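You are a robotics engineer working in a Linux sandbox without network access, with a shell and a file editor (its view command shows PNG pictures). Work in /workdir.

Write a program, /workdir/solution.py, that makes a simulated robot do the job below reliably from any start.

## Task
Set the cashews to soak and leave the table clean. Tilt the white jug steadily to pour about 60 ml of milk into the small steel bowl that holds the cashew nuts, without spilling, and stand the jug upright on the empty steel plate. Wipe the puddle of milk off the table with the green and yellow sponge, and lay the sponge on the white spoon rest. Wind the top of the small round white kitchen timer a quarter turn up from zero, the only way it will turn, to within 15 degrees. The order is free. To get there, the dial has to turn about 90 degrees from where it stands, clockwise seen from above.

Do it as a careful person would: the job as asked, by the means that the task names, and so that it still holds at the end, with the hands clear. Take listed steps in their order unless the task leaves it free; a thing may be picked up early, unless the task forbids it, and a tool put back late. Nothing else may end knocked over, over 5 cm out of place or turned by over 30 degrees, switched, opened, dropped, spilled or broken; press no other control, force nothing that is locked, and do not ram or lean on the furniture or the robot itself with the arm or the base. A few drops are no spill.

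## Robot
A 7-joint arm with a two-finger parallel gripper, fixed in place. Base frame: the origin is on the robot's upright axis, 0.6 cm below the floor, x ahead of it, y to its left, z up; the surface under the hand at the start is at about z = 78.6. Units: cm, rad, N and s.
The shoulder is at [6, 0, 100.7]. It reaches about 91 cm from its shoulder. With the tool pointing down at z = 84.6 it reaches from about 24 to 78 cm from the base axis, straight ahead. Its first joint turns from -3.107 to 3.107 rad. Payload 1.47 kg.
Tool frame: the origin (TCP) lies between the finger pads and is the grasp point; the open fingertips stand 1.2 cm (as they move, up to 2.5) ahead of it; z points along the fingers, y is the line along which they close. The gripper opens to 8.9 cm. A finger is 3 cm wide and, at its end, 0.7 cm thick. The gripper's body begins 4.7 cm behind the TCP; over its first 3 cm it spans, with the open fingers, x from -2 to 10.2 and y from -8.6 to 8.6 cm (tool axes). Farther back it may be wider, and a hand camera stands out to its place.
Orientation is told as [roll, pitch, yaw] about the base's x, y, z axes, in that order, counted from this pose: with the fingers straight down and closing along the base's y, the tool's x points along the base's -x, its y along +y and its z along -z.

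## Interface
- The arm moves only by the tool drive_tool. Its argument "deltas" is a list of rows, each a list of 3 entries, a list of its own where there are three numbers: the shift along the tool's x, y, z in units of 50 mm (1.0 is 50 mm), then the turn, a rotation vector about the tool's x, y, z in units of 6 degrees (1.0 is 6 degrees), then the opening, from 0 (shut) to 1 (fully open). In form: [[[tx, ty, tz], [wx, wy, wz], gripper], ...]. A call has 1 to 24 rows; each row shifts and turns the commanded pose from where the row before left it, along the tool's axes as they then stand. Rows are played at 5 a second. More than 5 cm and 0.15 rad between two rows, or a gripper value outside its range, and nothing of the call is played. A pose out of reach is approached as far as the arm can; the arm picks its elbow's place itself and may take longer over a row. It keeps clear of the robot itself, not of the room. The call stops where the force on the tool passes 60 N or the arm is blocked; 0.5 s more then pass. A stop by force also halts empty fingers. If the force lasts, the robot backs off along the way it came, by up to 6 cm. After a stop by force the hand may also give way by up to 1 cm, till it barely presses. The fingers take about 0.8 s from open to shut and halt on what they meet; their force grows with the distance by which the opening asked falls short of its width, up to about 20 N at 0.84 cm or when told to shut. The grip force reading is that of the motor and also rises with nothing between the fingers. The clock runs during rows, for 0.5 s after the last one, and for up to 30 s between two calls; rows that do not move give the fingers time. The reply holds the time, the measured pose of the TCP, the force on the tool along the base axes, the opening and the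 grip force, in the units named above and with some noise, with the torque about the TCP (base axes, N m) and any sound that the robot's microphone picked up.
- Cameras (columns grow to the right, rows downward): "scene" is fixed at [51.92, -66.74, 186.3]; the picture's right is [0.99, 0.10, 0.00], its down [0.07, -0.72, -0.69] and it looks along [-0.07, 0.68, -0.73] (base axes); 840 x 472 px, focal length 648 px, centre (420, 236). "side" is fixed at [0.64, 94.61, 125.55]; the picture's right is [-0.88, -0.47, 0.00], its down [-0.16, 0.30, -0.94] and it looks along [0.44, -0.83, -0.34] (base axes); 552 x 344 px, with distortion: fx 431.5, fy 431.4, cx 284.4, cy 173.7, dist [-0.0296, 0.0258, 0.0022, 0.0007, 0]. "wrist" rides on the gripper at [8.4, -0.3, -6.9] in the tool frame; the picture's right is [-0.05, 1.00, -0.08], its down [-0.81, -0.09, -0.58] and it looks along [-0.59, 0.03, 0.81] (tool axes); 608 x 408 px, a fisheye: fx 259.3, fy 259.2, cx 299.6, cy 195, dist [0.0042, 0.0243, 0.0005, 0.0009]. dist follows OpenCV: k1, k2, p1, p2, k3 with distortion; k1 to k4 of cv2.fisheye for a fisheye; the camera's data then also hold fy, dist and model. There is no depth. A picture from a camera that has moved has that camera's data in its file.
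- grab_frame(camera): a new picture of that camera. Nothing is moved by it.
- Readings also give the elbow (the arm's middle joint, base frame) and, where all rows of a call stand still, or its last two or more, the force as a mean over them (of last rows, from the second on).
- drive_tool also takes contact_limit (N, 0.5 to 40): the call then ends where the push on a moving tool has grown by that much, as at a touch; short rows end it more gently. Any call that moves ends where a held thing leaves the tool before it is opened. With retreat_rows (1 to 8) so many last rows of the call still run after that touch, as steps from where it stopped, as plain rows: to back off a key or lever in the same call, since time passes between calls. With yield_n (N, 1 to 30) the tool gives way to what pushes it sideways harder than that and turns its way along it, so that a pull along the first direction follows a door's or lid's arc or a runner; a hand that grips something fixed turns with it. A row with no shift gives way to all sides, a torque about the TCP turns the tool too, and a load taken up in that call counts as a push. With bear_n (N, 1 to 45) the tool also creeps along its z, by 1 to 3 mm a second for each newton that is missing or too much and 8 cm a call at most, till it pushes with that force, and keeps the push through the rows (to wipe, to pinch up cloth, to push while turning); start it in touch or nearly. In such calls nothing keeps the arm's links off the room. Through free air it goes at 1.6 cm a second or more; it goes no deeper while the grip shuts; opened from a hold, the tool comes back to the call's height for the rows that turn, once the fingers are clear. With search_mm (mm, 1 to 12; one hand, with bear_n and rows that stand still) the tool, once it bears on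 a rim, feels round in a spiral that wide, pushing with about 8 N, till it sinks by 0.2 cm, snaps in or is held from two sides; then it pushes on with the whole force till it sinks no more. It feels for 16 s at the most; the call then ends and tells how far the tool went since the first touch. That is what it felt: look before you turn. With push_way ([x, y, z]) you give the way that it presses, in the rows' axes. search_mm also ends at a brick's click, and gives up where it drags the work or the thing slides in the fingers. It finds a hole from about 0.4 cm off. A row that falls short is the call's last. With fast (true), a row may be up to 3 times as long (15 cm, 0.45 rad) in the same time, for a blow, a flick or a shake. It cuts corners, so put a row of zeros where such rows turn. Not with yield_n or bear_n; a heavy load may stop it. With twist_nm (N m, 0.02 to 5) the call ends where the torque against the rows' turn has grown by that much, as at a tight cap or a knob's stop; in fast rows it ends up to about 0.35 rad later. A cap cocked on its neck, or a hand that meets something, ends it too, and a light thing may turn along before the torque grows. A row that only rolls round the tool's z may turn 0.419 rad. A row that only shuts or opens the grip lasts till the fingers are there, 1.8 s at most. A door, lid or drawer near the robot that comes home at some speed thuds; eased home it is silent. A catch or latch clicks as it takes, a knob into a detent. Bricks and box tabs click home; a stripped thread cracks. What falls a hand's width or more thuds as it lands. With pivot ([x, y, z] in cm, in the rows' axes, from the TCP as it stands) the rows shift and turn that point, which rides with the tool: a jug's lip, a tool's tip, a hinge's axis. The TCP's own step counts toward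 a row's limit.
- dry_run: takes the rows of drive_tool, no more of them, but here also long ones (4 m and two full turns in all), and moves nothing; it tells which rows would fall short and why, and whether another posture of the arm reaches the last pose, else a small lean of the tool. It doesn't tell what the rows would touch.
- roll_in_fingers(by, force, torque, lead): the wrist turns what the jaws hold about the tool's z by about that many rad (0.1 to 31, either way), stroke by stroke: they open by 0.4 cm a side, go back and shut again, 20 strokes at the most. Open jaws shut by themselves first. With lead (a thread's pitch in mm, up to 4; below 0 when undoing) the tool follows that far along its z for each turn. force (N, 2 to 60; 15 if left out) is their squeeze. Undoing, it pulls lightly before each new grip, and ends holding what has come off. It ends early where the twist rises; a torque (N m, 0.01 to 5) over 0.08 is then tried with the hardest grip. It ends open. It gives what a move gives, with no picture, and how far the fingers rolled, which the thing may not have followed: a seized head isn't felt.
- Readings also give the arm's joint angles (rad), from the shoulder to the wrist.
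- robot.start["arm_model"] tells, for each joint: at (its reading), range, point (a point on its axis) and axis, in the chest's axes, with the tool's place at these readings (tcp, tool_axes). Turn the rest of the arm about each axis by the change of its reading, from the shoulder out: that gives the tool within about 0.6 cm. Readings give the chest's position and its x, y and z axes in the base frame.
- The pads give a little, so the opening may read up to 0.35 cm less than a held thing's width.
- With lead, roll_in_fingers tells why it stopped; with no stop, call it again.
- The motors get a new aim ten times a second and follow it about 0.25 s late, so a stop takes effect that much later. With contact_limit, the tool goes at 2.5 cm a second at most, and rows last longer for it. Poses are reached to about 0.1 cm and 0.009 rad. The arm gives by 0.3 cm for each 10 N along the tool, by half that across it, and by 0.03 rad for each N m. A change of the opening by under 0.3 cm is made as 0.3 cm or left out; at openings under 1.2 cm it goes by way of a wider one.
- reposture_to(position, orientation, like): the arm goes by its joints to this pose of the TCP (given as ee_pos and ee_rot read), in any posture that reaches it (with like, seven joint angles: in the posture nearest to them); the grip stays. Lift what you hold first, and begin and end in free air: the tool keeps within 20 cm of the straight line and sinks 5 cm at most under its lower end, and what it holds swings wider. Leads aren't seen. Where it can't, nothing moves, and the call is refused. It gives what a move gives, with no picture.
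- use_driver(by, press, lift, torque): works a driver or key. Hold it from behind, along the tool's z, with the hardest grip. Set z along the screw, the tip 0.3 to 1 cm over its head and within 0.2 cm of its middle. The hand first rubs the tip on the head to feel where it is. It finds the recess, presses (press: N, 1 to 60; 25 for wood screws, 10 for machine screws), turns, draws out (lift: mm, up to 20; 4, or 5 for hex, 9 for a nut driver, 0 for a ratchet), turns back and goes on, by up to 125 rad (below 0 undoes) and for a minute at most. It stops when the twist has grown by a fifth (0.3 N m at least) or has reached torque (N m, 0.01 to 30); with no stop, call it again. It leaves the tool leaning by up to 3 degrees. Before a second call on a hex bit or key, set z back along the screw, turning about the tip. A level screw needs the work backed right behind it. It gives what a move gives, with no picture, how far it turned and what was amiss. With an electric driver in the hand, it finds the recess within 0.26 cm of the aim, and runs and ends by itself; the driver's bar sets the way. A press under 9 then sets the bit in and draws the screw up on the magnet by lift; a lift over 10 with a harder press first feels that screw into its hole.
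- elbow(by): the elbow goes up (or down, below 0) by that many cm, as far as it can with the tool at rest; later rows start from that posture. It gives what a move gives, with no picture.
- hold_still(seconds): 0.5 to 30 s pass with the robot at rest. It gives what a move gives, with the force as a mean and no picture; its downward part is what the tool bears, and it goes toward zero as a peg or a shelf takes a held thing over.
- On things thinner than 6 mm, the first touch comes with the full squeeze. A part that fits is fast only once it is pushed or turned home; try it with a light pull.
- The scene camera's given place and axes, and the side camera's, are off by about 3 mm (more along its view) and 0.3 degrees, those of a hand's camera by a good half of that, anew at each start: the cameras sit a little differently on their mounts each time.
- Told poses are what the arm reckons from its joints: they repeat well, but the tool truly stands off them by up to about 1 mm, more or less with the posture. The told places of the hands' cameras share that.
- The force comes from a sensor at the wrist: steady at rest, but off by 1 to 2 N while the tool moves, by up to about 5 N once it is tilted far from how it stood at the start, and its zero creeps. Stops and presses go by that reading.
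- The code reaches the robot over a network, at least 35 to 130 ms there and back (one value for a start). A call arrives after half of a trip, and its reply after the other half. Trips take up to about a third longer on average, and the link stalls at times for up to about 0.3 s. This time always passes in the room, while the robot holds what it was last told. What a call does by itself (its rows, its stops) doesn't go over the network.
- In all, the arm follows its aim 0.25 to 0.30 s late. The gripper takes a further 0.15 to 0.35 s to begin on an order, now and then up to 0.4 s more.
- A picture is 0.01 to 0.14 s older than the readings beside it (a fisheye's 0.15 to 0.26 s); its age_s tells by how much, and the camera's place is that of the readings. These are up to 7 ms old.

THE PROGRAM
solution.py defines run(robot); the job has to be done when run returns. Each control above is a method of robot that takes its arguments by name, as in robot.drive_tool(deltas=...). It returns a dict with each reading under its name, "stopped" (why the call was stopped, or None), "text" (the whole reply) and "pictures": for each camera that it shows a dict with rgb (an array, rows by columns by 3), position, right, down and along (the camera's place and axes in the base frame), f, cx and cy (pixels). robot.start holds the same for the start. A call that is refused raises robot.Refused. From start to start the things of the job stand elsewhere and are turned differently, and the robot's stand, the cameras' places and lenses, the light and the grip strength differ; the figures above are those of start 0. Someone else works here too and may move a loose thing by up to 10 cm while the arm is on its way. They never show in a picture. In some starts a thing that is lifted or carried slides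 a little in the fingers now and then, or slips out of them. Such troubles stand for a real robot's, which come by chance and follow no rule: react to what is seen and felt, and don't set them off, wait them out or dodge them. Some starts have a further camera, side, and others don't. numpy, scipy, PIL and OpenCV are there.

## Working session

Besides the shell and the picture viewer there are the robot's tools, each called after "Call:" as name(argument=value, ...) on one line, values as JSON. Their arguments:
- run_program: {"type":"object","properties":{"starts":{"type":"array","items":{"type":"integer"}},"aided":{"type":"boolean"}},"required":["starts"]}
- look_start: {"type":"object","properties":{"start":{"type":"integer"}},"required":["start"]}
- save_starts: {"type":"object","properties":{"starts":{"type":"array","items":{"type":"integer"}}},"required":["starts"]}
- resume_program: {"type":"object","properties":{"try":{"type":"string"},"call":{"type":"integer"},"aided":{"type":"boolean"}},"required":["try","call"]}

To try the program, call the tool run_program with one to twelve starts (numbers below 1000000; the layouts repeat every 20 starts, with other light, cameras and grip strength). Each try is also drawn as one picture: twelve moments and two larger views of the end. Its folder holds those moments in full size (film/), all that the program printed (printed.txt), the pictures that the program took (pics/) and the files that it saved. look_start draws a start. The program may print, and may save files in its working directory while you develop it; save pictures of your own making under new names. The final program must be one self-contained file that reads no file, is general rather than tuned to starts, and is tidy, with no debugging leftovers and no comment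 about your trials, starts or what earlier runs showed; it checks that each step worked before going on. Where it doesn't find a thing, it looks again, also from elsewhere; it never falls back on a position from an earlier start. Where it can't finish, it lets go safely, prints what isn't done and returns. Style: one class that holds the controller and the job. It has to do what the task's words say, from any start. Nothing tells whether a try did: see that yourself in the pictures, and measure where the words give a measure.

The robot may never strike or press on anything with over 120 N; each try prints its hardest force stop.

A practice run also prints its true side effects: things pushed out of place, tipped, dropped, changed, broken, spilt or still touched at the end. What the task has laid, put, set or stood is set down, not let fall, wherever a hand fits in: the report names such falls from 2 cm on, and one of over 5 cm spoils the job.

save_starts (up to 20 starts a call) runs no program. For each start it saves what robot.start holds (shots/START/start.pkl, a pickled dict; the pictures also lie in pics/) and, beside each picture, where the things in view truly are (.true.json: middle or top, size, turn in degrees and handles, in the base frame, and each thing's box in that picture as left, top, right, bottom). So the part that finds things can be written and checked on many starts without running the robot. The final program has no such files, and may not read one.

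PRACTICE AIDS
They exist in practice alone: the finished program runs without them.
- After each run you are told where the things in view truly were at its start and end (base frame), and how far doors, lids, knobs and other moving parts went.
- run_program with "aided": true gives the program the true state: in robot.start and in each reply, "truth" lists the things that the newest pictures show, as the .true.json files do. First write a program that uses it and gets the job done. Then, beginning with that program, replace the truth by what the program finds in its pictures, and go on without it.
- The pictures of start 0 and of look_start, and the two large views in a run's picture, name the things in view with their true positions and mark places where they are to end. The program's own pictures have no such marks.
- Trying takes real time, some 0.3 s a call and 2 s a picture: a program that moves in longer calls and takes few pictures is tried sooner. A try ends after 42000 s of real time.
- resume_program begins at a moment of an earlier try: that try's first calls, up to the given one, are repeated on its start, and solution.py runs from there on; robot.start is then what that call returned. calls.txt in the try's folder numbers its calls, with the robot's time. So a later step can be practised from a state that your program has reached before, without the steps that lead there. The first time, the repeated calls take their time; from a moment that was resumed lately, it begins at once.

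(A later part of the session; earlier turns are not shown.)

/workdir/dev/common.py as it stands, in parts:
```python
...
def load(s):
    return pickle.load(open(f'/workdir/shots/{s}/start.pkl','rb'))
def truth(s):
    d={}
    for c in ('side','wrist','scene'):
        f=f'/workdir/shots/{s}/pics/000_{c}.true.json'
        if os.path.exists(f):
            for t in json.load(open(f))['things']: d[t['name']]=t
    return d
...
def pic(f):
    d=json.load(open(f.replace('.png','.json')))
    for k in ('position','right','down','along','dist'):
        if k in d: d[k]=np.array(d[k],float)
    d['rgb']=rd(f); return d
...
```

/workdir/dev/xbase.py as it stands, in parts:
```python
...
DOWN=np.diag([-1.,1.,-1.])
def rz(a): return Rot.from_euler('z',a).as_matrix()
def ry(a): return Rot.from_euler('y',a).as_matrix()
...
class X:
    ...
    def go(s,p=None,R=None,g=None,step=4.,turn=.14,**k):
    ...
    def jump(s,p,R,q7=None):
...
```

View /workdir/view/a.png

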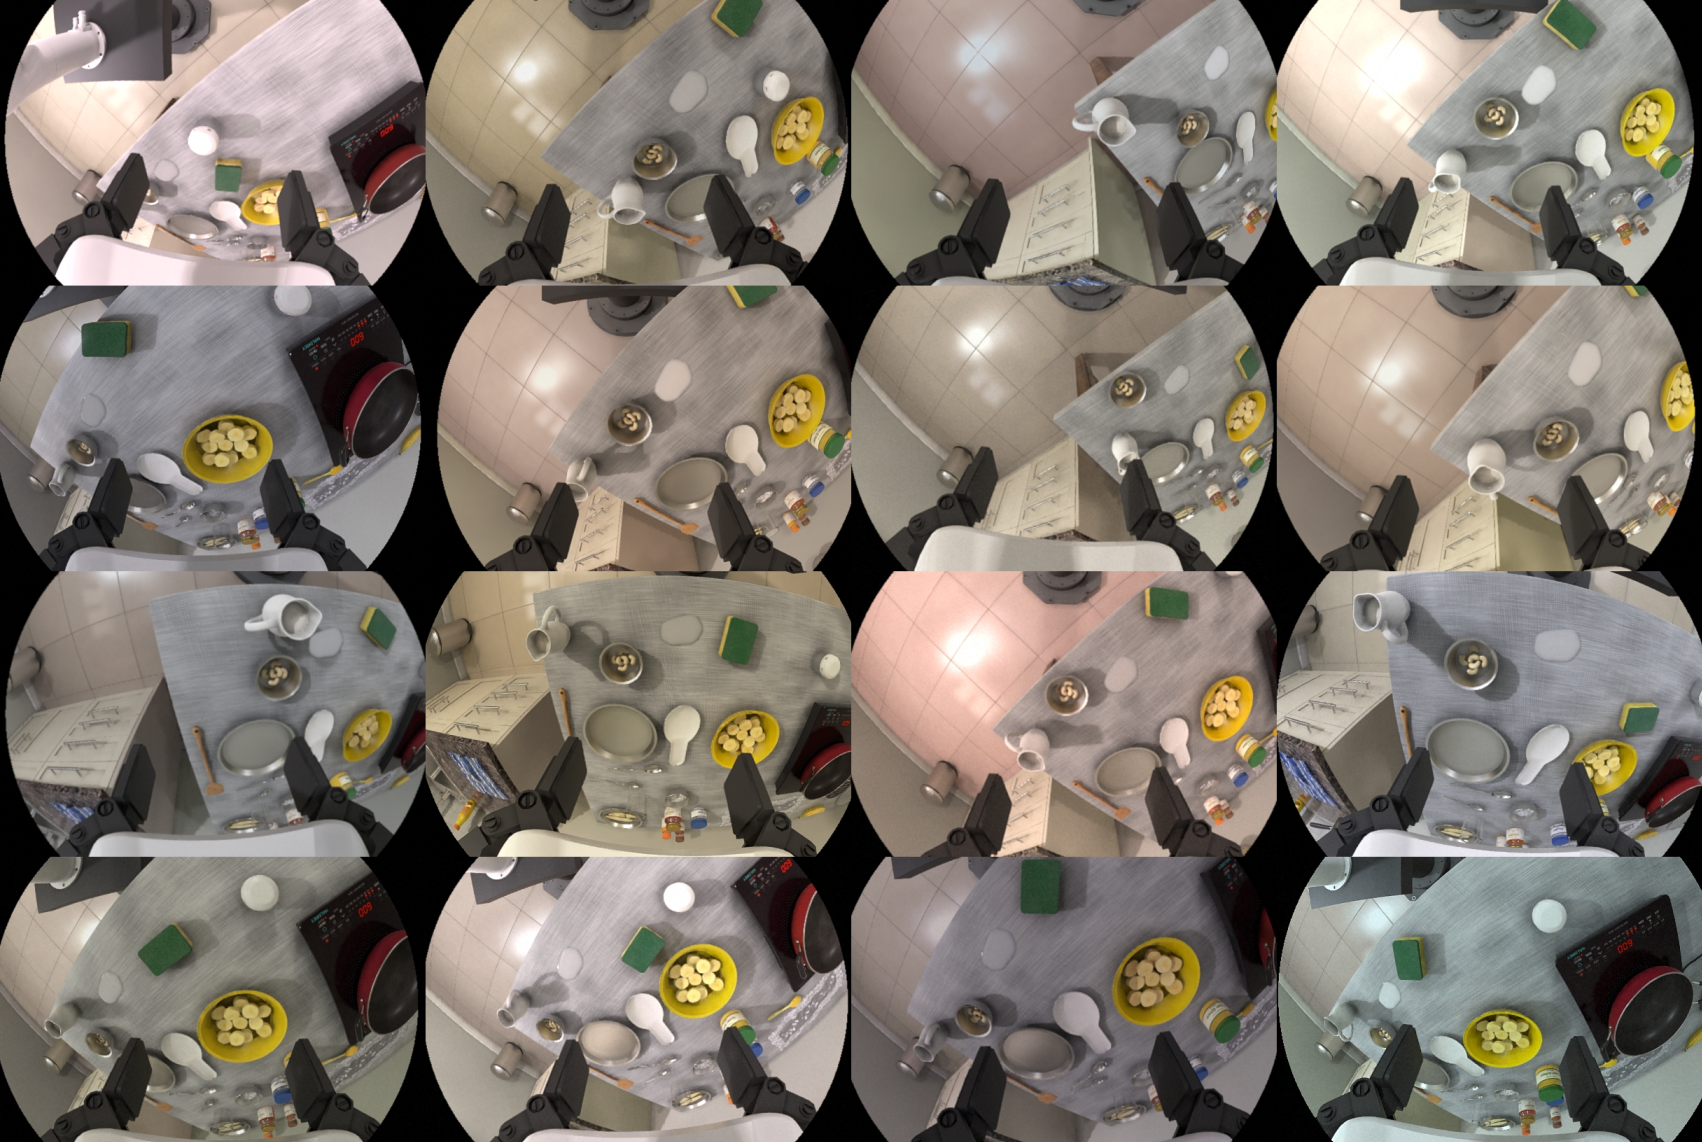

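```bash
cd /workdir/dev && python3 -c "
from common import *
px=[(410,276),(407,322),(420,244),(422,237),(370,297),(365,265),(413,227),(384,295),(411,237),(384,274),(405,288),(426,227),(385,320),(420,252),(359,286),(416,258),(381,253),(353,282),(397,304),(397,304)]
out=[]
for s,(u,v) in enumerate(px):
    c=load(s)['pictures']['scene'];T=truth(s);z=T['milk jug']['foot_top_z'][0]
    d=c['along']+c['right']*(u-c['cx'])/c['f']+c['down']*(v-c['cy'])/c['f']
    p=c['position']+d*(z-c['position'][2])/d[2]
    out.append((T['milk jug']['centre'][:2],p.round(1).tolist()))
open('pud.py','w').write('PUD='+repr(out)+'\n'); print([o[1][:2] for o in out])
from scipy.spatial.transform import Rotation as Rot
A=[]
for s in range(40):
    S=load(s);w=S['pictures']['wrist'];R=Rot.from_euler('xyz',S['ee_rot']).as_matrix()@np.diag([-1,1,-1])
    A.append(np.r_[R.T@(w['position']-S['ee_pos']),R.T@w['along'],R.T@w['right'],w['f'],w['cx'],w['cy'],w['rgb'].shape[:2]])
np.set_printoptions(suppress=True,precision=2,linewidth=200)
print(np.min(A,0),np.max(A,0),sep='\n')
"
cat > e6.py <<'E'
def run(robot):
    s=X(robot); D=[]
    def snap(tag,c='wrist'):
        p=dict(s.pic(c)); p['rgb']=cv2.imencode('.png',p['rgb'])[1]; p['tool']=(s.p,s.R); p['opening']=s.o['opening']; p['truth']=dict(s.T); p['tag']=tag; D.append(p)
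    def over(c,h,pitch=.5,jump=False):
        a=np.arctan2(c[1],c[0]-6)+np.pi; R=rz(a)@ry(pitch)@DOWN
        p=np.array([c[0],c[1],z0+h])-R@s.cp
        (s.jump if jump else s.go)(p,R)
    j=s.T['milk jug']; z0=j['foot_top_z'][0]
    pud=min(PUD,key=lambda e:np.hypot(e[0][0]-j['centre'][0],e[0][1]-j['centre'][1]))[1]
    s.T['puddle']={'centre':pud}
    snap('scene0','scene'); snap('wrist0')
    if 'side' in robot.start['pictures']: snap('side0','side')
    for i,az in enumerate((70,25,-20)):
        az=np.radians(az); over([6+48*np.cos(az),48*np.sin(az)],120-z0,.42,i==0); snap('survey%d'%i)
        if i!=1: snap('scene%d'%(i+1),'scene')
    over(s.T['milk jug']['centre'],28,jump=True); snap('jug0')
    over(s.T['cashew bowl']['centre'],27); snap('bowl0')
    over(s.T['spoon rest']['centre'],30); snap('rest0')
    over(pud,27,jump=True); snap('puddle0')
    j=s.T['milk jug']
    a=np.radians(j['yaw']); h=np.array([np.cos(a),np.sin(a),0]); c=np.array(j['centre'])-1.83*h; c[2]=z0
    R=rz(a+np.pi)@DOWN
    if s.jump(c+[0,0,20]+h*2,R):
        snap('jug1')
        s.go(c+[0,0,14]-2*h,R); snap('jug2')
        s.go(c+[0,0,13]+2*h,R); snap('jug3')
        j=s.T['milk jug']
        a=np.radians(j['yaw']); h=np.array([np.cos(a),np.sin(a),0]); c=np.array(j['centre'])-1.83*h; c[2]=z0
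        s.go(c+[0,0,11.8],R); snap('jug4')
        s.go(c+[0,0,22],R)
    t=s.T['sponge']; c=np.array(t['centre']); k=np.array(t['corners'])[:,:2]; c[2]=z0
    e=k[1]-k[0] if np.linalg.norm(k[1]-k[0])>np.linalg.norm(k[2]-k[1]) else k[2]-k[1]
    if e@c[:2]>0: e=-e
    R=rz(np.arctan2(e[1],e[0]))@DOWN
    if s.jump(c+[0,0,20],R):
        snap('sponge0'); s.go(c+[0,0,9],R); snap('sponge1'); s.go(c+[0,0,18],R)
    c=np.array(s.T['dial']['centre']); c[2]=z0; a=np.arctan2(c[1],c[0]-6)+np.pi+2.1
    if s.jump(c+[0,0,18],rz(a)@DOWN):
        snap('timer0')
        for i in range(3):
            s.go(c+[0,0,9],rz(a-2.1*i)@DOWN); snap('timer%d'%(i+1))
    pickle.dump(D,open('data.pkl','wb'))
E
cd ..; cat dev/xbase.py dev/pud.py dev/e6.py > solution.py
```

```text
[[40.6, 22.0], [39.7, 19.6], [38.2, 17.6], [35.1, 18.6], [41.8, 11.7], [36.4, 15.6], [40.0, 22.9], [38.0, 25.1], [39.6, -9.9], [38.2, -8.9], [45.5, 13.6], [35.4, -11.1], [39.5, 10.7], [40.4, 16.5], [39.1, 12.9], [42.5, 16.1], [39.8, 20.3], [44.3, 8.5], [39.1, -7.3], [34.2, 19.2]]
[  8.23  -0.58  -7.1   -0.59  -0.07   0.81  -0.1    0.99  -0.09 252.   285.8  191.8  408.   608.  ]
[  9.43   0.46  -6.43  -0.45   0.06   0.89   0.09   1.     0.1  296.4  322.2  210.6  408.   608.  ]
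```

Call:
run_program(starts=[20,21,22,23,24,25,26,27,28,29,30,31], aided=true)

```text
start 20: the program ran to its end; ended at 49 s after 41 calls; force stops 0; side effects: none; picture: runs/008_start20/film.png
truly, at the start (base frame, cm): milk jug middle [61.3, 1.1, 83.6], turned -166.0 degrees; cashew bowl middle [50.1, 13.7, 80.6], turned -180.0 degrees; steel serving plate middle [70.8, 27.8, 79.8], turned -42.0 degrees; sponge middle [38.4, 38.8, 80.2]; spoon rest middle [59.7, 42.2, 80.0], turned -149.0 degrees; dial middle [25.7, 32.6, 83.4], turned to 0.0 degrees (shut 0.0, open 355.0); kitchen timer middle [25.7, 32.6, 80.3], turned 8.0 degrees; power key middle [22.9, 65.3, 84.5], slid to -0.0 (shut 0.0, open 0.1); menu key middle [21.1, 67.1, 84.5], slid to -0.0 (shut 0.0, open 0.1); up key middle [19.4, 68.8, 84.5], slid to -0.0 (shut 0.0, open 0.1)
truly, at the end (base frame, cm): milk jug middle [61.3, 1.1, 83.6], turned -166.0 degrees; cashew bowl middle [50.1, 13.7, 80.6], turned -180.0 degrees; steel serving plate middle [70.8, 27.8, 79.8], turned -42.0 degrees; sponge middle [38.4, 38.8, 80.2]; spoon rest middle [59.7, 42.2, 80.0], turned -149.0 degrees; dial middle [25.7, 32.6, 83.4], turned to 0.0 degrees (shut 0.0, open 355.0); kitchen timer middle [25.7, 32.6, 80.3], turned 8.0 degrees; plantain slice middle [45.0, 48.1, 79.9]; plantain slice middle [44.7, 51.1, 80.3]; plantain slice middle [42.5, 53.1, 79.5]; plantain slice middle [43.4, 55.1, 80.7]; plantain slice middle [48.4, 49.9, 79.5]; cashew middle [47.9, 13.6, 79.4], turned -162.0 degrees; cashew middle [50.0, 15.8, 79.4], turned 112.0 degrees; yellow bowl middle [47.1, 53.7, 81.2], turned -45.0 degrees; plantain slice middle [47.2, 53.5, 79.6]
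truly, parts that move: dial turns from 0 (shut) to 355 (open) degrees: 0 at the start, 0 to 0 on the way, 0 at the end; power key slides from 0 (shut) to 1 (open) mm: -0 at the start, -0 to -0 on the way, -0 at the end; menu key slides from 0 (shut) to 1 (open) mm: -0 at the start, -0 to -0 on the way, -0 at the end; up key slides from 0 (shut) to 1 (open) mm: -0 at the start, -0 to -0 on the way, -0 at the end
jump [ 0.15  0.27 -0.15  1.65  0.04  1.22  2.89] 7.573331500315104e-16 [0.206, 0.269, -0.216, 1.653, 0.059, 1.229, 2.875] None
jump [ 0.88  0.11  0.    1.86 -0.    1.18  0.84] 8.919794078336139e-16 [0.789, 0.108, 0.091, 1.859, -0.012, 1.175, 0.852] None

start 21: the program ran to its end; ended at 48 s after 41 calls; force stops 0; side effects: none; picture: runs/008_start21/film.png
truly, at the start (base frame, cm): milk jug middle [63.4, 5.2, 83.9], turned -74.0 degrees; cashew bowl middle [53.3, 13.0, 81.0], turned -38.0 degrees; steel serving plate middle [70.1, 27.2, 80.1], turned -47.0 degrees; sponge middle [22.4, 28.9, 80.6]; spoon rest middle [54.0, 37.2, 80.3], turned -146.0 degrees; dial middle [36.2, 38.6, 83.7], turned to 0.0 degrees (shut 0.0, open 355.0); cashew middle [52.1, 11.4, 79.7], turned -106.0 degrees; cashew middle [51.6, 14.3, 79.7], turned 163.0 degrees; cashew middle [52.5, 13.3, 79.9], turned 166.0 degrees; cashew middle [53.7, 12.8, 79.7], turned -11.0 degrees; cashew middle [55.1, 11.8, 79.7], turned -20.0 degrees; cashew middle [54.5, 14.6, 79.7], turned 74.0 degrees; kitchen timer middle [36.2, 38.6, 80.7], turned -105.0 degrees
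truly, at the end (base frame, cm): milk jug middle [63.4, 5.2, 83.9], turned -74.0 degrees; cashew bowl middle [53.3, 13.0, 81.0], turned -38.0 degrees; steel serving plate middle [70.1, 27.2, 80.1], turned -47.0 degrees; sponge middle [22.4, 28.9, 80.6]; spoon rest middle [54.0, 37.2, 80.3], turned -146.0 degrees; dial middle [36.2, 38.6, 83.7], turned to 0.0 degrees (shut 0.0, open 355.0); kitchen timer middle [36.2, 38.6, 80.7], turned -105.0 degrees; plantain slice middle [45.1, 46.9, 80.3]; plantain slice middle [45.1, 49.9, 80.7]; plantain slice middle [43.0, 52.0, 79.9]; plantain slice middle [48.7, 48.5, 79.9]; plantain slice middle [44.0, 54.0, 81.0]; yellow bowl middle [47.6, 52.4, 81.5], turned -49.0 degrees; plantain slice middle [47.7, 52.2, 79.9]; plantain slice middle [52.3, 48.6, 80.2]; plantain slice middle [44.3, 57.1, 80.1]
truly, parts that move: dial turns from 0 (shut) to 355 (open) degrees: 0 at the start, 0 to 0 on the way, 0 at the end; power key slides from 0 (shut) to 1 (open) mm: -0 at the start, -0 to -0 on the way, -0 at the end; menu key slides from 0 (shut) to 1 (open) mm: -0 at the start, -0 to -0 on the way, -0 at the end; up key slides from 0 (shut) to 1 (open) mm: -0 at the start, -0 to -0 on the way, -0 at the end

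start 22: the program ran to its end; ended at 43 s after 41 calls; force stops 0; side effects: none; picture: runs/008_start22/film.png
truly, at the start (base frame, cm): milk jug middle [51.5, -9.7, 83.5], turned -89.0 degrees; cashew bowl middle [53.9, 12.6, 80.5], turned 88.0 degrees; steel serving plate middle [66.9, 23.1, 79.7], turned -53.0 degrees; sponge middle [16.3, 33.0, 80.1]; spoon rest middle [57.8, 38.3, 79.9], turned -141.0 degrees; dial middle [23.9, 43.8, 83.3], turned to 0.0 degrees (shut 0.0, open 355.0); cashew middle [53.8, 10.5, 79.3], turned -72.0 degrees; cashew middle [54.1, 11.8, 79.4], turned -69.0 degrees; cashew middle [51.8, 12.7, 79.3], turned -160.0 degrees; cashew middle [53.8, 13.1, 79.3], turned 114.0 degrees; cashew middle [55.9, 12.6, 79.3], turned 19.0 degrees
truly, at the end (base frame, cm): milk jug middle [51.5, -9.7, 83.5], turned -89.0 degrees; cashew bowl middle [53.9, 12.6, 80.5], turned 88.0 degrees; steel serving plate middle [66.9, 23.1, 79.7], turned -53.0 degrees; sponge middle [16.3, 33.0, 80.1]; spoon rest middle [57.8, 38.3, 79.9], turned -141.0 degrees; dial middle [23.9, 43.8, 83.3], turned to 0.0 degrees (shut 0.0, open 355.0); kitchen timer middle [23.9, 43.8, 80.2], turned 21.0 degrees; plantain slice middle [41.0, 50.6, 79.4]; power key middle [22.2, 64.1, 84.4], slid to -0.0 (shut 0.0, open 0.1); plantain slice middle [43.1, 45.5, 79.8]; plantain slice middle [43.1, 48.5, 80.2]; plantain slice middle [42.0, 52.6, 80.6]; menu key middle [20.5, 66.0, 84.4], slid to -0.0 (shut 0.0, open 0.1); plantain slice middle [42.3, 55.6, 79.7]; yellow bowl middle [45.6, 51.0, 81.1], turned -49.0 degrees; plantain slice middle [45.7, 50.8, 79.5]
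truly, parts that move: dial turns from 0 (shut) to 355 (open) degrees: 0 at the start, 0 to 0 on the way, 0 at the end; power key slides from 0 (shut) to 1 (open) mm: -0 at the start, -0 to -0 on the way, -0 at the end; menu key slides from 0 (shut) to 1 (open) mm: -0 at the start, -0 to -0 on the way, -0 at the end; up key slides from 0 (shut) to 1 (open) mm: -0 at the start, -0 to -0 on the way, -0 at the end
jump [-0.21 -0.02 -0.    2.02  0.    1.15  1.34] 2.8873850484972447e-16 [-0.138, -0.021, -0.075, 2.011, -0.003, 1.155, 1.346] None
jump [ 1.18  0.01 -0.    2.03  0.    1.1  -2.1 ] 1.0222515688360883e-15 [1.258, 0.016, -0.077, 2.028, -0.002, 1.096, -2.1] None

start 23: the program ran to its end; ended at 40 s after 41 calls; force stops 0; side effects: none; picture: runs/008_start23/film.png
truly, at the start (base frame, cm): milk jug middle [55.6, -0.6, 83.9], turned -47.0 degrees; cashew bowl middle [41.1, 10.6, 80.9], turned 36.0 degrees; steel serving plate middle [63.1, 27.0, 80.1], turned -28.0 degrees; sponge middle [19.8, 24.7, 80.5]; spoon rest middle [51.8, 40.9, 80.3], turned -133.0 degrees; dial middle [4.7, 54.5, 83.7], turned to 0.0 degrees (shut 0.0, open 355.0); cashew middle [39.4, 9.3, 79.7], turned -124.0 degrees; cashew middle [40.6, 9.9, 79.8], turned -121.0 degrees; cashew middle [39.9, 12.2, 79.7], turned 148.0 degrees; cashew middle [41.5, 10.9, 79.7], turned 63.0 degrees; cashew middle [42.3, 9.0, 79.7], turned -33.0 degrees; cashew middle [42.8, 12.0, 79.7], turned 54.0 degrees
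truly, at the end (base frame, cm): milk jug middle [55.6, -0.6, 83.9], turned -47.0 degrees; cashew bowl middle [41.1, 10.6, 80.9], turned 36.0 degrees; steel serving plate middle [63.1, 27.0, 80.1], turned -28.0 degrees; sponge middle [19.8, 24.7, 80.5]; spoon rest middle [51.8, 40.9, 80.3], turned -133.0 degrees; dial middle [4.7, 54.5, 83.7], turned to 0.0 degrees (shut 0.0, open 355.0); kitchen timer middle [4.7, 54.5, 80.6], turned 123.0 degrees; power key middle [13.9, 63.4, 84.8], slid to -0.0 (shut 0.0, open 0.1); menu key middle [12.1, 65.2, 84.8], slid to -0.0 (shut 0.0, open 0.1); up key middle [10.3, 66.8, 84.8], slid to -0.0 (shut 0.0, open 0.1); plantain slice middle [34.0, 51.9, 79.8]; induction cooker middle [16.5, 82.4, 81.9], turned -43.0 degrees; plantain slice middle [34.8, 54.0, 81.0]; plantain slice middle [34.8, 57.1, 80.1]; plantain slice middle [36.3, 50.0, 80.6]; plantain slice middle [36.6, 47.0, 80.2]
truly, parts that move: dial turns from 0 (shut) to 355 (open) degrees: 0 at the start, 0 to 0 on the way, 0 at the end; power key slides from 0 (shut) to 1 (open) mm: -0 at the start, -0 to -0 on the way, -0 at the end; menu key slides from 0 (shut) to 1 (open) mm: -0 at the start, -0 to -0 on the way, -0 at the end; up key slides from 0 (shut) to 1 (open) mm: -0 at the start, -0 to -0 on the way, -0 at the end; down key slides from 0 (shut) to 1 (open) mm: -0 at the start, -0 to -0 on the way, -0 at the end; timer key slides from 0 (shut) to 1 (open) mm: -0 at the start, -0 to -0 on the way, -0 at the end; lock key slides from 0 (shut) to 1 (open) mm: -0 at the start, -0 to -0 on the way, -0 at the end
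jump [-0.01  0.08  0.    1.89 -0.    1.18  0.81] 6.378142073123511e-16 [0.061, 0.077, -0.079, 1.887, 0.01, 1.175, 0.799] None
jump [ 1.59  0.25 -0.    1.72 -0.    1.17 -2.1 ] 1.015209619865469e-15 [1.524, 0.253, 0.08, 1.717, -0.023, 1.173, -2.087] None

start 24: the program ran to its end; ended at 44 s after 41 calls; force stops 0; side effects: none; picture: runs/008_start24/film.png
truly, at the start (base frame, cm): milk jug middle [61.3, -4.7, 83.1], turned 142.0 degrees; cashew bowl middle [52.6, 5.7, 80.1], turned -56.0 degrees; steel serving plate middle [73.4, 16.4, 79.3], turned -63.0 degrees; sponge middle [25.7, 19.6, 79.7]; spoon rest middle [62.4, 30.0, 79.5], turned -136.0 degrees; dial middle [17.7, 51.9, 82.9], turned to 0.0 degrees (shut 0.0, open 355.0); power key middle [27.3, 57.1, 84.0], slid to -0.0 (shut 0.0, open 0.1); plantain slice middle [47.9, 41.2, 79.8]; plantain slice middle [46.9, 45.3, 80.2]; plantain slice middle [45.9, 43.3, 79.0]; plantain slice middle [47.9, 38.2, 79.4]; menu key middle [25.6, 59.0, 84.0], slid to -0.0 (shut 0.0, open 0.1); kitchen timer middle [17.7, 51.9, 79.8], turned 9.0 degrees; up key middle [24.1, 60.9, 84.0], slid to -0.0 (shut 0.0, open 0.1); yellow bowl middle [50.5, 43.7, 80.7], turned -50.0 degrees; plantain slice middle [47.2, 48.3, 79.3]
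truly, at the end (base frame, cm): milk jug middle [61.3, -4.7, 83.1], turned 142.0 degrees; cashew bowl middle [52.6, 5.7, 80.1], turned -56.0 degrees; steel serving plate middle [73.4, 16.4, 79.3], turned -63.0 degrees; sponge middle [25.7, 19.6, 79.7]; spoon rest middle [62.4, 30.0, 79.5], turned -136.0 degrees; dial middle [17.7, 51.9, 82.9], turned to 0.0 degrees (shut 0.0, open 355.0); kitchen timer middle [17.7, 51.9, 79.8], turned 9.0 degrees; menu key middle [25.6, 59.0, 84.0], slid to -0.0 (shut 0.0, open 0.1); power key middle [27.3, 57.1, 84.0], slid to -0.0 (shut 0.0, open 0.1); up key middle [24.1, 60.9, 84.0], slid to -0.0 (shut 0.0, open 0.1); induction cooker middle [32.1, 75.6, 81.1], turned -50.0 degrees; plantain slice middle [45.9, 43.3, 79.0]; plantain slice middle [46.9, 45.3, 80.2]; plantain slice middle [47.2, 48.3, 79.3]; red kadai pan middle [35.0, 78.4, 88.7], turned -50.0 degrees; plantain slice middle [47.9, 41.2, 79.8]
truly, parts that move: dial turns from 0 (shut) to 355 (open) degrees: 0 at the start, 0 to 0 on the way, 0 at the end; power key slides from 0 (shut) to 1 (open) mm: -0 at the start, -0 to -0 on the way, -0 at the end; menu key slides from 0 (shut) to 1 (open) mm: -0 at the start, -0 to -0 on the way, -0 at the end; up key slides from 0 (shut) to 1 (open) mm: -0 at the start, -0 to -0 on the way, -0 at the end; down key slides from 0 (shut) to 1 (open) mm: -0 at the start, -0 to -0 on the way, -0 at the end; timer key slides from 0 (shut) to 1 (open) mm: -0 at the start, -0 to -0 on the way, -0 at the end; lock key slides from 0 (shut) to 1 (open) mm: -0 at the start, -0 to -0 on the way, -0 at the end
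jump [ 1.35  0.21 -0.    1.8  -0.    1.13 -2.1 ] 1.1066893631437694e-15 [1.299, 0.209, 0.056, 1.801, -0.014, 1.129, -2.096] None

start 25: the program ran to its end; ended at 41 s after 41 calls; force stops 0; side effects: none; picture: runs/008_start25/film.png
truly, at the start (base frame, cm): milk jug middle [57.0, -3.9, 82.8], turned 151.0 degrees; cashew bowl middle [45.0, 7.7, 79.9], turned -62.0 degrees; steel serving plate middle [64.8, 24.1, 79.0], turned -40.0 degrees; sponge middle [14.1, 32.3, 79.5]; spoon rest middle [54.5, 39.4, 79.3], turned -134.0 degrees; dial middle [1.3, 43.7, 82.6], turned to 0.0 degrees (shut 0.0, open 355.0); cashew middle [44.3, 8.2, 78.8], turned 142.0 degrees; cashew middle [43.9, 9.5, 78.6], turned 139.0 degrees; cashew middle [43.2, 6.7, 78.6], turned -130.0 degrees; cashew middle [45.3, 7.3, 78.6], turned -35.0 degrees; cashew middle [46.7, 8.7, 78.6], turned 50.0 degrees; cashew middle [46.1, 5.8, 78.6], turned -44.0 degrees; plantain slice middle [38.6, 43.9, 79.2]
truly, at the end (base frame, cm): milk jug middle [57.0, -3.9, 82.8], turned 151.0 degrees; cashew bowl middle [45.0, 7.7, 79.9], turned -62.0 degrees; steel serving plate middle [64.8, 24.1, 79.0], turned -40.0 degrees; sponge middle [14.1, 32.3, 79.5]; spoon rest middle [54.5, 39.4, 79.3], turned -134.0 degrees; dial middle [1.3, 43.7, 82.6], turned to 0.0 degrees (shut 0.0, open 355.0); kitchen timer middle [1.3, 43.7, 79.6], turned 124.0 degrees; menu key middle [13.7, 61.6, 83.8], slid to -0.0 (shut 0.0, open 0.1); up key middle [12.0, 63.2, 83.8], slid to -0.0 (shut 0.0, open 0.1); down key middle [3.5, 70.9, 83.8], slid to -0.0 (shut 0.0, open 0.1); timer key middle [1.8, 72.4, 83.8], slid to -0.0 (shut 0.0, open 0.1); lock key middle [0.0, 74.1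, 83.8], slid to -0.0 (shut 0.0, open 0.1); plantain slice middle [35.9, 48.7, 78.8]; plantain slice middle [36.7, 50.8, 79.9]; plantain slice middle [36.6, 53.9, 79.0]; plantain slice middle [38.2, 46.9, 79.6]
truly, parts that move: dial turns from 0 (shut) to 355 (open) degrees: 0 at the start, 0 to 0 on the way, 0 at the end; power key slides from 0 (shut) to 1 (open) mm: -0 at the start, -0 to -0 on the way, -0 at the end; menu key slides from 0 (shut) to 1 (open) mm: -0 at the start, -0 to -0 on the way, -0 at the end; up key slides from 0 (shut) to 1 (open) mm: -0 at the start, -0 to -0 on the way, -0 at the end; down key slides from 0 (shut) to 1 (open) mm: -0 at the start, -0 to -0 on the way, -0 at the end; timer key slides from 0 (shut) to 1 (open) mm: -0 at the start, -0 to -0 on the way, -0 at the end; lock key slides from 0 (shut) to 1 (open) mm: -0 at the start, -0 to -0 on the way, -0 at the end
jump [ 1.22 -0.51 -0.    2.28  0.    0.95 -0.  ] 1.046894889233175e-15 [1.166, -0.506, 0.042, 2.278, 0.033, 0.949, -0.024] None
jump [-0.11  0.13  0.04  1.86 -0.    1.16 -2.71] 2.0463187610133497e-15 [-0.047, 0.124, -0.03, 1.862, 0.002, 1.152, -2.712] None
jump [ 1.68 -0.09 -0.    2.17  0.    1.06 -2.1 ] 6.106305620360001e-16 [1.56, -0.086, 0.119, 2.162, 0.007, 1.066, -2.108] None

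start 26: the program ran to its end; ended at 45 s after 41 calls; force stops 0; side effects: none; picture: runs/008_start26/film.png
truly, at the start (base frame, cm): milk jug middle [63.1, 11.0, 82.1], turned 2.0 degrees; cashew bowl middle [43.9, 7.3, 79.1], turned 50.0 degrees; steel serving plate middle [70.0, 28.8, 78.3], turned -34.0 degrees; sponge middle [28.6, 47.3, 78.7]; spoon rest middle [58.8, 43.1, 78.5], turned -137.0 degrees; dial middle [17.4, 52.1, 81.9], turned to 0.0 degrees (shut 0.0, open 355.0); cashew middle [42.6, 5.6, 77.9], turned -110.0 degrees; cashew middle [43.7, 6.5, 78.0], turned -106.0 degrees; cashew middle [45.5, 6.0, 77.9], turned -19.0 degrees; cashew middle [44.2, 7.7, 77.9], turned 77.0 degrees; cashew middle [42.4, 8.5, 77.9], turned 162.0 degrees; cashew middle [45.3, 9.0, 77.9], turned 68.0 degrees
truly, at the end (base frame, cm): milk jug middle [63.1, 11.0, 82.1], turned 2.0 degrees; cashew bowl middle [43.9, 7.3, 79.1], turned 50.0 degrees; steel serving plate middle [70.0, 28.8, 78.3], turned -34.0 degrees; sponge middle [28.6, 47.3, 78.7]; spoon rest middle [58.8, 43.1, 78.5], turned -137.0 degrees; dial middle [17.4, 52.1, 81.9], turned to 0.0 degrees (shut 0.0, open 355.0); kitchen timer middle [17.4, 52.1, 78.8], turned -85.0 degrees; power key middle [21.3, 66.6, 83.0], slid to -0.0 (shut 0.0, open 0.1); plantain slice middle [41.0, 54.6, 78.0]; plantain slice middle [41.9, 56.6, 79.2]; plantain slice middle [43.2, 52.6, 78.8]; plantain slice middle [41.9, 59.7, 78.3]; plantain slice middle [43.5, 49.6, 78.4]; yellow bowl middle [45.6, 55.3, 79.7], turned -45.0 degrees; plantain slice middle [45.6, 55.1, 78.1]; plantain slice middle [45.2, 58.8, 78.6]
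truly, parts that move: dial turns from 0 (shut) to 355 (open) degrees: 0 at the start, 0 to 0 on the way, 0 at the end; power key slides from 0 (shut) to 1 (open) mm: -0 at the start, -0 to -0 on the way, -0 at the end; menu key slides from 0 (shut) to 1 (open) mm: -0 at the start, -0 to -0 on the way, -0 at the end; up key slides from 0 (shut) to 1 (open) mm: -0 at the start, -0 to -0 on the way, -0 at the end; down key slides from 0 (shut) to 1 (open) mm: -0 at the start, -0 to -0 on the way, -0 at the end
jump [ 1.36  0.22 -0.    1.81  0.    1.11 -2.1 ] 1.1707951661669228e-15 [1.281, 0.227, 0.08, 1.805, -0.017, 1.114, -2.087] None

start 27: the program ran to its end; ended at 41 s after 41 calls; force stops 0; side effects: none; picture: runs/008_start27/film.png
truly, at the start (base frame, cm): milk jug middle [59.1, 6.7, 82.1], turned 15.0 degrees; cashew bowl middle [53.2, 19.8, 79.1], turned -30.0 degrees; steel serving plate middle [68.4, 36.2, 78.3], turned -46.0 degrees; sponge middle [16.4, 36.7, 78.7]; spoon rest middle [55.4, 47.7, 78.5], turned -129.0 degrees; dial middle [3.4, 51.7, 81.9], turned to 0.0 degrees (shut 0.0, open 355.0); cashew middle [52.2, 18.0, 77.9], turned -99.0 degrees; cashew middle [52.4, 19.9, 78.0], turned 174.0 degrees; cashew middle [51.3, 20.8, 77.9], turned 170.0 degrees; cashew middle [53.7, 19.6, 77.9], turned -3.0 degrees; cashew middle [55.2, 18.8, 77.9], turned -12.0 degrees; cashew middle [54.2, 21.5, 77.9], turned 82.0 degrees
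truly, at the end (base frame, cm): milk jug middle [59.1, 6.7, 82.1], turned 15.0 degrees; cashew bowl middle [53.2, 19.8, 79.1], turned -30.0 degrees; steel serving plate middle [68.4, 36.2, 78.3], turned -46.0 degrees; sponge middle [16.4, 36.7, 78.7]; spoon rest middle [55.4, 47.7, 78.5], turned -129.0 degrees; dial middle [3.4, 51.7, 81.9], turned to 0.0 degrees (shut 0.0, open 355.0); kitchen timer middle [3.4, 51.7, 78.8], turned 39.0 degrees; power key middle [15.4, 67.1, 83.0], slid to -0.0 (shut 0.0, open 0.1); menu key middle [13.4, 68.7, 83.0], slid to -0.0 (shut 0.0, open 0.1); up key middle [11.5, 70.2, 83.0], slid to -0.0 (shut 0.0, open 0.1); down key middle [2.7, 77.5, 83.0], slid to -0.0 (shut 0.0, open 0.1); timer key middle [0.9, 78.9, 83.0], slid to -0.0 (shut 0.0, open 0.1); lock key middle [-1.0, 80.5, 83.0], slid to -0.0 (shut 0.0, open 0.1); plantain slice middle [36.2, 57.0, 78.0]; plantain slice middle [36.9, 59.2, 79.2]; plantain slice middle [36.6, 62.2, 78.3]
truly, parts that move: dial turns from 0 (shut) to 355 (open) degrees: 0 at the start, 0 to 0 on the way, 0 at the end; power key slides from 0 (shut) to 1 (open) mm: -0 at the start, -0 to -0 on the way, -0 at the end; menu key slides from 0 (shut) to 1 (open) mm: -0 at the start, -0 to -0 on the way, -0 at the end; up key slides from 0 (shut) to 1 (open) mm: -0 at the start, -0 to -0 on the way, -0 at the end; down key slides from 0 (shut) to 1 (open) mm: -0 at the start, -0 to -0 on the way, -0 at the end; timer key slides from 0 (shut) to 1 (open) mm: -0 at the start, -0 to -0 on the way, -0 at the end; lock key slides from 0 (shut) to 1 (open) mm: -0 at the start, -0 to -0 on the way, -0 at the end
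jump [ 1.62  0.17  0.    1.88  0.    1.09 -2.1 ] 1.4762750421349961e-15 [1.552, 0.173, 0.075, 1.88, -0.016, 1.087, -2.091] None

start 28: the program ran to its end; ended at 41 s after 41 calls; force stops 0; side effects: none; picture: runs/008_start28/film.png
truly, at the start (base frame, cm): milk jug middle [34.4, -23.8, 82.4], turned -74.0 degrees; cashew bowl middle [45.9, -21.7, 79.5], turned -89.0 degrees; steel serving plate middle [67.0, -23.5, 78.6], turned -73.0 degrees; sponge middle [32.8, 4.4, 79.0]; spoon rest middle [65.7, -5.5, 78.8], turned -163.0 degrees; dial middle [40.4, 36.6, 82.2], turned to 0.0 degrees (shut 0.0, open 355.0); cashew middle [46.1, -23.9, 78.2], turned -72.0 degrees; cashew middle [43.9, -21.8, 78.2], turned -158.0 degrees; cashew middle [46.0, -22.2, 78.2], turned -63.0 degrees; cashew middle [45.6, -20.9, 78.3], turned 114.0 degrees; cashew middle [47.9, -21.7, 78.2], turned 23.0 degrees; cashew middle [45.9, -19.6, 78.2], turned 111.0 degrees; wooden spatula middle [73.7, -36.8, 78.0], turned 8.0 degrees
truly, at the end (base frame, cm): milk jug middle [34.4, -23.8, 82.4], turned -74.0 degrees; cashew bowl middle [45.9, -21.7, 79.5], turned -89.0 degrees; steel serving plate middle [67.0, -23.5, 78.6], turned -73.0 degrees; sponge middle [32.8, 4.4, 79.0]; spoon rest middle [65.7, -5.5, 78.8], turned -163.0 degrees; dial middle [40.4, 36.6, 82.2], turned to 0.0 degrees (shut 0.0, open 355.0); kitchen timer middle [40.4, 36.6, 79.1], turned 171.0 degrees; menu key middle [51.9, 38.6, 83.3], slid to -0.0 (shut 0.0, open 0.1); power key middle [52.1, 36.0, 83.3], slid to -0.0 (shut 0.0, open 0.1); up key middle [51.6, 41.0, 83.3], slid to -0.0 (shut 0.0, open 0.1); induction cooker middle [66.5, 48.7, 80.4], turned -84.0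 degrees; plantain slice middle [59.7, 14.2, 78.3]; plantain slice middle [61.7, 15.3, 79.5]; plantain slice middle [63.7, 17.6, 78.6]; red kadai pan middle [70.5, 49.3, 88.0], turned -84.0 degrees; plantain slice middle [60.2, 11.3, 79.2]
truly, parts that move: dial turns from 0 (shut) to 355 (open) degrees: 0 at the start, 0 to 0 on the way, 0 at the end; up key slides from 0 (shut) to 1 (open) mm: -0 at the start, -0 to -0 on the way, -0 at the end; menu key slides from 0 (shut) to 1 (open) mm: -0 at the start, -0 to -0 on the way, -0 at the end; power key slides from 0 (shut) to 1 (open) mm: -0 at the start, -0 to -0 on the way, -0 at the end; down key slides from 0 (shut) to 1 (open) mm: -0 at the start, -0 to -0 on the way, -0 at the end; timer key slides from 0 (shut) to 1 (open) mm: -0 at the start, -0 to -0 on the way, -0 at the end; lock key slides from 0 (shut) to 1 (open) mm: -0 at the start, -0 to -0 on the way, -0 at the end
REFUSED it found no way there; nothing moved [-0.71 -0.89 -0.    2.98  0.01  0.56 -0.01] 4.850911536312595e-16

start 29: the program ran to its end; ended at 47 s after 41 calls; force stops 0; side effects: none; picture: runs/008_start29/film.png
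truly, at the start (base frame, cm): milk jug middle [38.1, -36.9, 82.4], turned 162.0 degrees; cashew bowl middle [45.6, -21.8, 79.5], turned 91.0 degrees; steel serving plate middle [67.1, -22.6, 78.6], turned -84.0 degrees; sponge middle [37.9, 3.1, 79.1]; spoon rest middle [66.4, -5.8, 78.9], turned -176.0 degrees; dial middle [38.0, 30.1, 82.2], turned to 0.0 degrees (shut 0.0, open 355.0); cashew middle [45.5, -19.6, 78.2], turned 109.0 degrees; cashew middle [43.6, -21.9, 78.2], turned -157.0 degrees; cashew middle [45.6, -21.3, 78.2], turned 118.0 degrees; cashew middle [46.0, -22.6, 78.4], turned -66.0 degrees; cashew middle [47.7, -21.7, 78.2], turned 22.0 degrees; cashew middle [45.7, -23.9, 78.2], turned -69.0 degrees
truly, at the end (base frame, cm): milk jug middle [38.1, -36.9, 82.4], turned 162.0 degrees; cashew bowl middle [45.6, -21.8, 79.5], turned 91.0 degrees; steel serving plate middle [67.1, -22.6, 78.6], turned -84.0 degrees; sponge middle [37.9, 3.1, 79.1]; spoon rest middle [66.4, -5.8, 78.9], turned -176.0 degrees; dial middle [38.0, 30.1, 82.2], turned to 0.0 degrees (shut 0.0, open 355.0); kitchen timer middle [38.0, 30.1, 79.2], turned 84.0 degrees; power key middle [51.9, 36.3, 83.4], slid to -0.0 (shut 0.0, open 0.1); menu key middle [51.7, 38.9, 83.4], slid to -0.0 (shut 0.0, open 0.1); up key middle [51.5, 41.3, 83.4], slid to -0.0 (shut 0.0, open 0.1); plantain slice middle [59.2, 14.4, 78.4]; plantain slice middle [61.2, 15.4, 79.5]; plantain slice middle [63.2, 17.7, 78.6]; plantain slice middle [59.6, 11.5, 79.2]; plantain slice middle [57.9, 9.0, 78.8]; yellow bowl middle [63.2, 12.0, 80.0], turned -85.0 degrees
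truly, parts that move: dial turns from 0 (shut) to 355 (open) degrees: 0 at the start, 0 to 0 on the way, 0 at the end; up key slides from 0 (shut) to 1 (open) mm: -0 at the start, -0 to -0 on the way, -0 at the end; menu key slides from 0 (shut) to 1 (open) mm: -0 at the start, -0 to -0 on the way, -0 at the end; power key slides from 0 (shut) to 1 (open) mm: -0 at the start, -0 to -0 on the way, -0 at the end; down key slides from 0 (shut) to 1 (open) mm: -0 at the start, -0 to -0 on the way, -0 at the end; timer key slides from 0 (shut) to 1 (open) mm: -0 at the start, -0 to -0 on the way, -0 at the end; lock key slides from 0 (shut) to 1 (open) mm: -0 at the start, -0 to -0 on the way, -0 at the end
jump [ 0.76 -0.08  0.    2.18  0.    1.05 -2.1 ] 1.9289530374292677e-15 [0.695, -0.084, 0.059, 2.171, 0.005, 1.054, -2.105] None

start 30: the program ran to its end; ended at 47 s after 41 calls; force stops 0; side effects: none; picture: runs/008_start30/film.png
truly, at the start (base frame, cm): milk jug middle [60.5, -8.9, 83.4], turned -129.0 degrees; cashew bowl middle [48.8, 1.2, 80.5], turned -109.0 degrees; steel serving plate middle [75.7, 18.4, 79.6], turned -36.0 degrees; sponge middle [28.5, 24.4, 80.1]; spoon rest middle [66.9, 33.4, 79.9], turned -148.0 degrees; dial middle [15.6, 41.6, 83.2], turned to 0.0 degrees (shut 0.0, open 355.0); cashew middle [46.9, 1.9, 79.2], turned -178.0 degrees; cashew middle [48.8, 2.1, 79.4], turned 94.0 degrees; cashew middle [48.7, 0.7, 79.2], turned -82.0 degrees; cashew middle [48.2, -0.9, 79.2], turned -91.0 degrees; cashew middle [49.5, 3.2, 79.2], turned 91.0 degrees; cashew middle [50.8, 0.6, 79.2], turned 3.0 degrees
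truly, at the end (base frame, cm): milk jug middle [60.5, -8.9, 83.4], turned -129.0 degrees; cashew bowl middle [48.8, 1.2, 80.5], turned -109.0 degrees; steel serving plate middle [75.7, 18.4, 79.6], turned -36.0 degrees; sponge middle [28.5, 24.4, 80.1]; spoon rest middle [66.9, 33.4, 79.9], turned -148.0 degrees; dial middle [15.6, 41.6, 83.2], turned to 0.0 degrees (shut 0.0, open 355.0); kitchen timer middle [15.6, 41.6, 80.2], turned -20.0 degrees; power key middle [30.7, 59.5, 84.4], slid to -0.0 (shut 0.0, open 0.1); menu key middle [29.0, 61.5, 84.4], slid to -0.0 (shut 0.0, open 0.1); up key middle [27.4, 63.4, 84.4], slid to -0.0 (shut 0.0, open 0.1); down key middle [20.1, 72.1, 84.4], slid to -0.0 (shut 0.0, open 0.1); timer key middle [18.6, 73.8, 84.4], slid to -0.0 (shut 0.0, open 0.1); plantain slice middle [49.3, 45.9, 79.4]; plantain slice middle [50.3, 47.9, 80.5]; plantain slice middle [51.3, 43.8, 80.2]; plantain slice middle [51.3, 40.7, 79.8]
truly, parts that move: dial turns from 0 (shut) to 355 (open) degrees: 0 at the start, 0 to 0 on the way, 0 at the end; power key slides from 0 (shut) to 1 (open) mm: -0 at the start, -0 to -0 on the way, -0 at the end; menu key slides from 0 (shut) to 1 (open) mm: -0 at the start, -0 to -0 on the way, -0 at the end; up key slides from 0 (shut) to 1 (open) mm: -0 at the start, -0 to -0 on the way, -0 at the end; down key slides from 0 (shut) to 1 (open) mm: -0 at the start, -0 to -0 on the way, -0 at the end; timer key slides from 0 (shut) to 1 (open) mm: -0 at the start, -0 to -0 on the way, -0 at the end; lock key slides from 0 (shut) to 1 (open) mm: -0 at the start, -0 to -0 on the way, -0 at the end
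jump [ 1.22 -0.51 -0.    2.29 -0.    0.94  0.  ] 1.0772318257959453e-15 [1.166, -0.511, 0.045, 2.29, 0.031, 0.944, -0.023] None
jump [ 1.34 -0.14 -0.    2.2   0.    1.08 -2.1 ] 5.944659201805692e-16 [1.218, -0.136, 0.12, 2.199, 0.021, 1.077, -2.119] None

start 31: the program ran to its end; ended at 42 s after 41 calls; force stops 0; side effects: none; picture: runs/008_start31/film.png
truly, at the start (base frame, cm): milk jug middle [32.4, -41.8, 82.7], turned 39.0 degrees; cashew bowl middle [41.0, -27.0, 79.7], turned 180.0 degrees; steel serving plate middle [63.5, -28.1, 78.9], turned -83.0 degrees; sponge middle [48.5, 12.5, 79.3]; spoon rest middle [63.3, -10.6, 79.1], turned 166.0 degrees; dial middle [38.4, 33.1, 82.5], turned to 0.0 degrees (shut 0.0, open 355.0); cashew middle [41.0, -24.9, 78.5], turned 111.0 degrees; cashew middle [41.8, -26.6, 78.6], turned 24.0 degrees; cashew middle [40.5, -27.0, 78.5], turned -153.0 degrees; cashew middle [43.1, -26.9, 78.5], turned 20.0 degrees; cashew middle [38.8, -27.1, 78.5], turned -162.0 degrees; cashew middle [41.0, -29.0, 78.5], turned -68.0 degrees; plantain slice middle [58.3, 4.6, 79.0]; plantain slice middle [62.0, 3.4, 78.7]; plantain slice middle [64.8, 1.0, 78.9]; plantain slice middle [60.3, 6.8, 79.4]
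truly, at the end (base frame, cm): milk jug middle [32.4, -41.8, 82.7], turned 39.0 degrees; cashew bowl middle [41.0, -27.0, 79.7], turned 180.0 degrees; steel serving plate middle [63.5, -28.1, 78.9], turned -83.0 degrees; sponge middle [48.5, 12.5, 79.3]; spoon rest middle [63.3, -10.6, 79.1], turned 166.0 degrees; dial middle [38.4, 33.1, 82.5], turned to 0.0 degrees (shut 0.0, open 355.0); kitchen timer middle [38.4, 33.1, 79.4], turned -111.0 degrees; power key middle [55.5, 32.4, 83.6], slid to -0.0 (shut 0.0, open 0.1); menu key middle [55.5, 35.0, 83.6], slid to -0.0 (shut 0.0, open 0.1); up key middle [55.6, 37.4, 83.6], slid to -0.0 (shut 0.0, open 0.1); down key middle [55.9, 48.8, 83.6], slid to -0.0 (shut 0.0, open 0.1); timer key middle [55.9, 51.1, 83.6], slid to -0.0 (shut 0.0, open 0.1); lock key middle [56.0, 53.6, 83.6], slid to -0.0 (shut 0.0, open 0.1); plantain slice middle [60.2, 9.8, 78.6]; plantain slice middle [62.3, 10.6, 79.8]; plantain slice middle [64.6, 12.6, 78.9]
truly, parts that move: dial turns from 0 (shut) to 355 (open) degrees: 0 at the start, 0 to 0 on the way, 0 at the end; up key slides from 0 (shut) to 1 (open) mm: -0 at the start, -0 to -0 on the way, -0 at the end; menu key slides from 0 (shut) to 1 (open) mm: -0 at the start, -0 to -0 on the way, -0 at the end; power key slides from 0 (shut) to 1 (open) mm: -0 at the start, -0 to -0 on the way, -0 at the end; down key slides from 0 (shut) to 1 (open) mm: -0 at the start, -0 to -0 on the way, -0 at the end; timer key slides from 0 (shut) to 1 (open) mm: -0 at the start, -0 to -0 on the way, -0 at the end; lock key slides from 0 (shut) to 1 (open) mm: -0 at the start, -0 to -0 on the way, -0 at the end
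jump [-1.    0.08  0.    1.92  0.    1.14 -1.68] 1.2081912501925915e-15 [-0.922, 0.079, -0.087, 1.92, 0.01, 1.143, -1.696] None
jump [ 0.8  -0.01  0.    2.08  0.    1.07 -2.1 ] 1.2391433221140126e-15 [0.52, -0.014, 0.274, 2.087, 0.007, 1.065, -2.103] None
```

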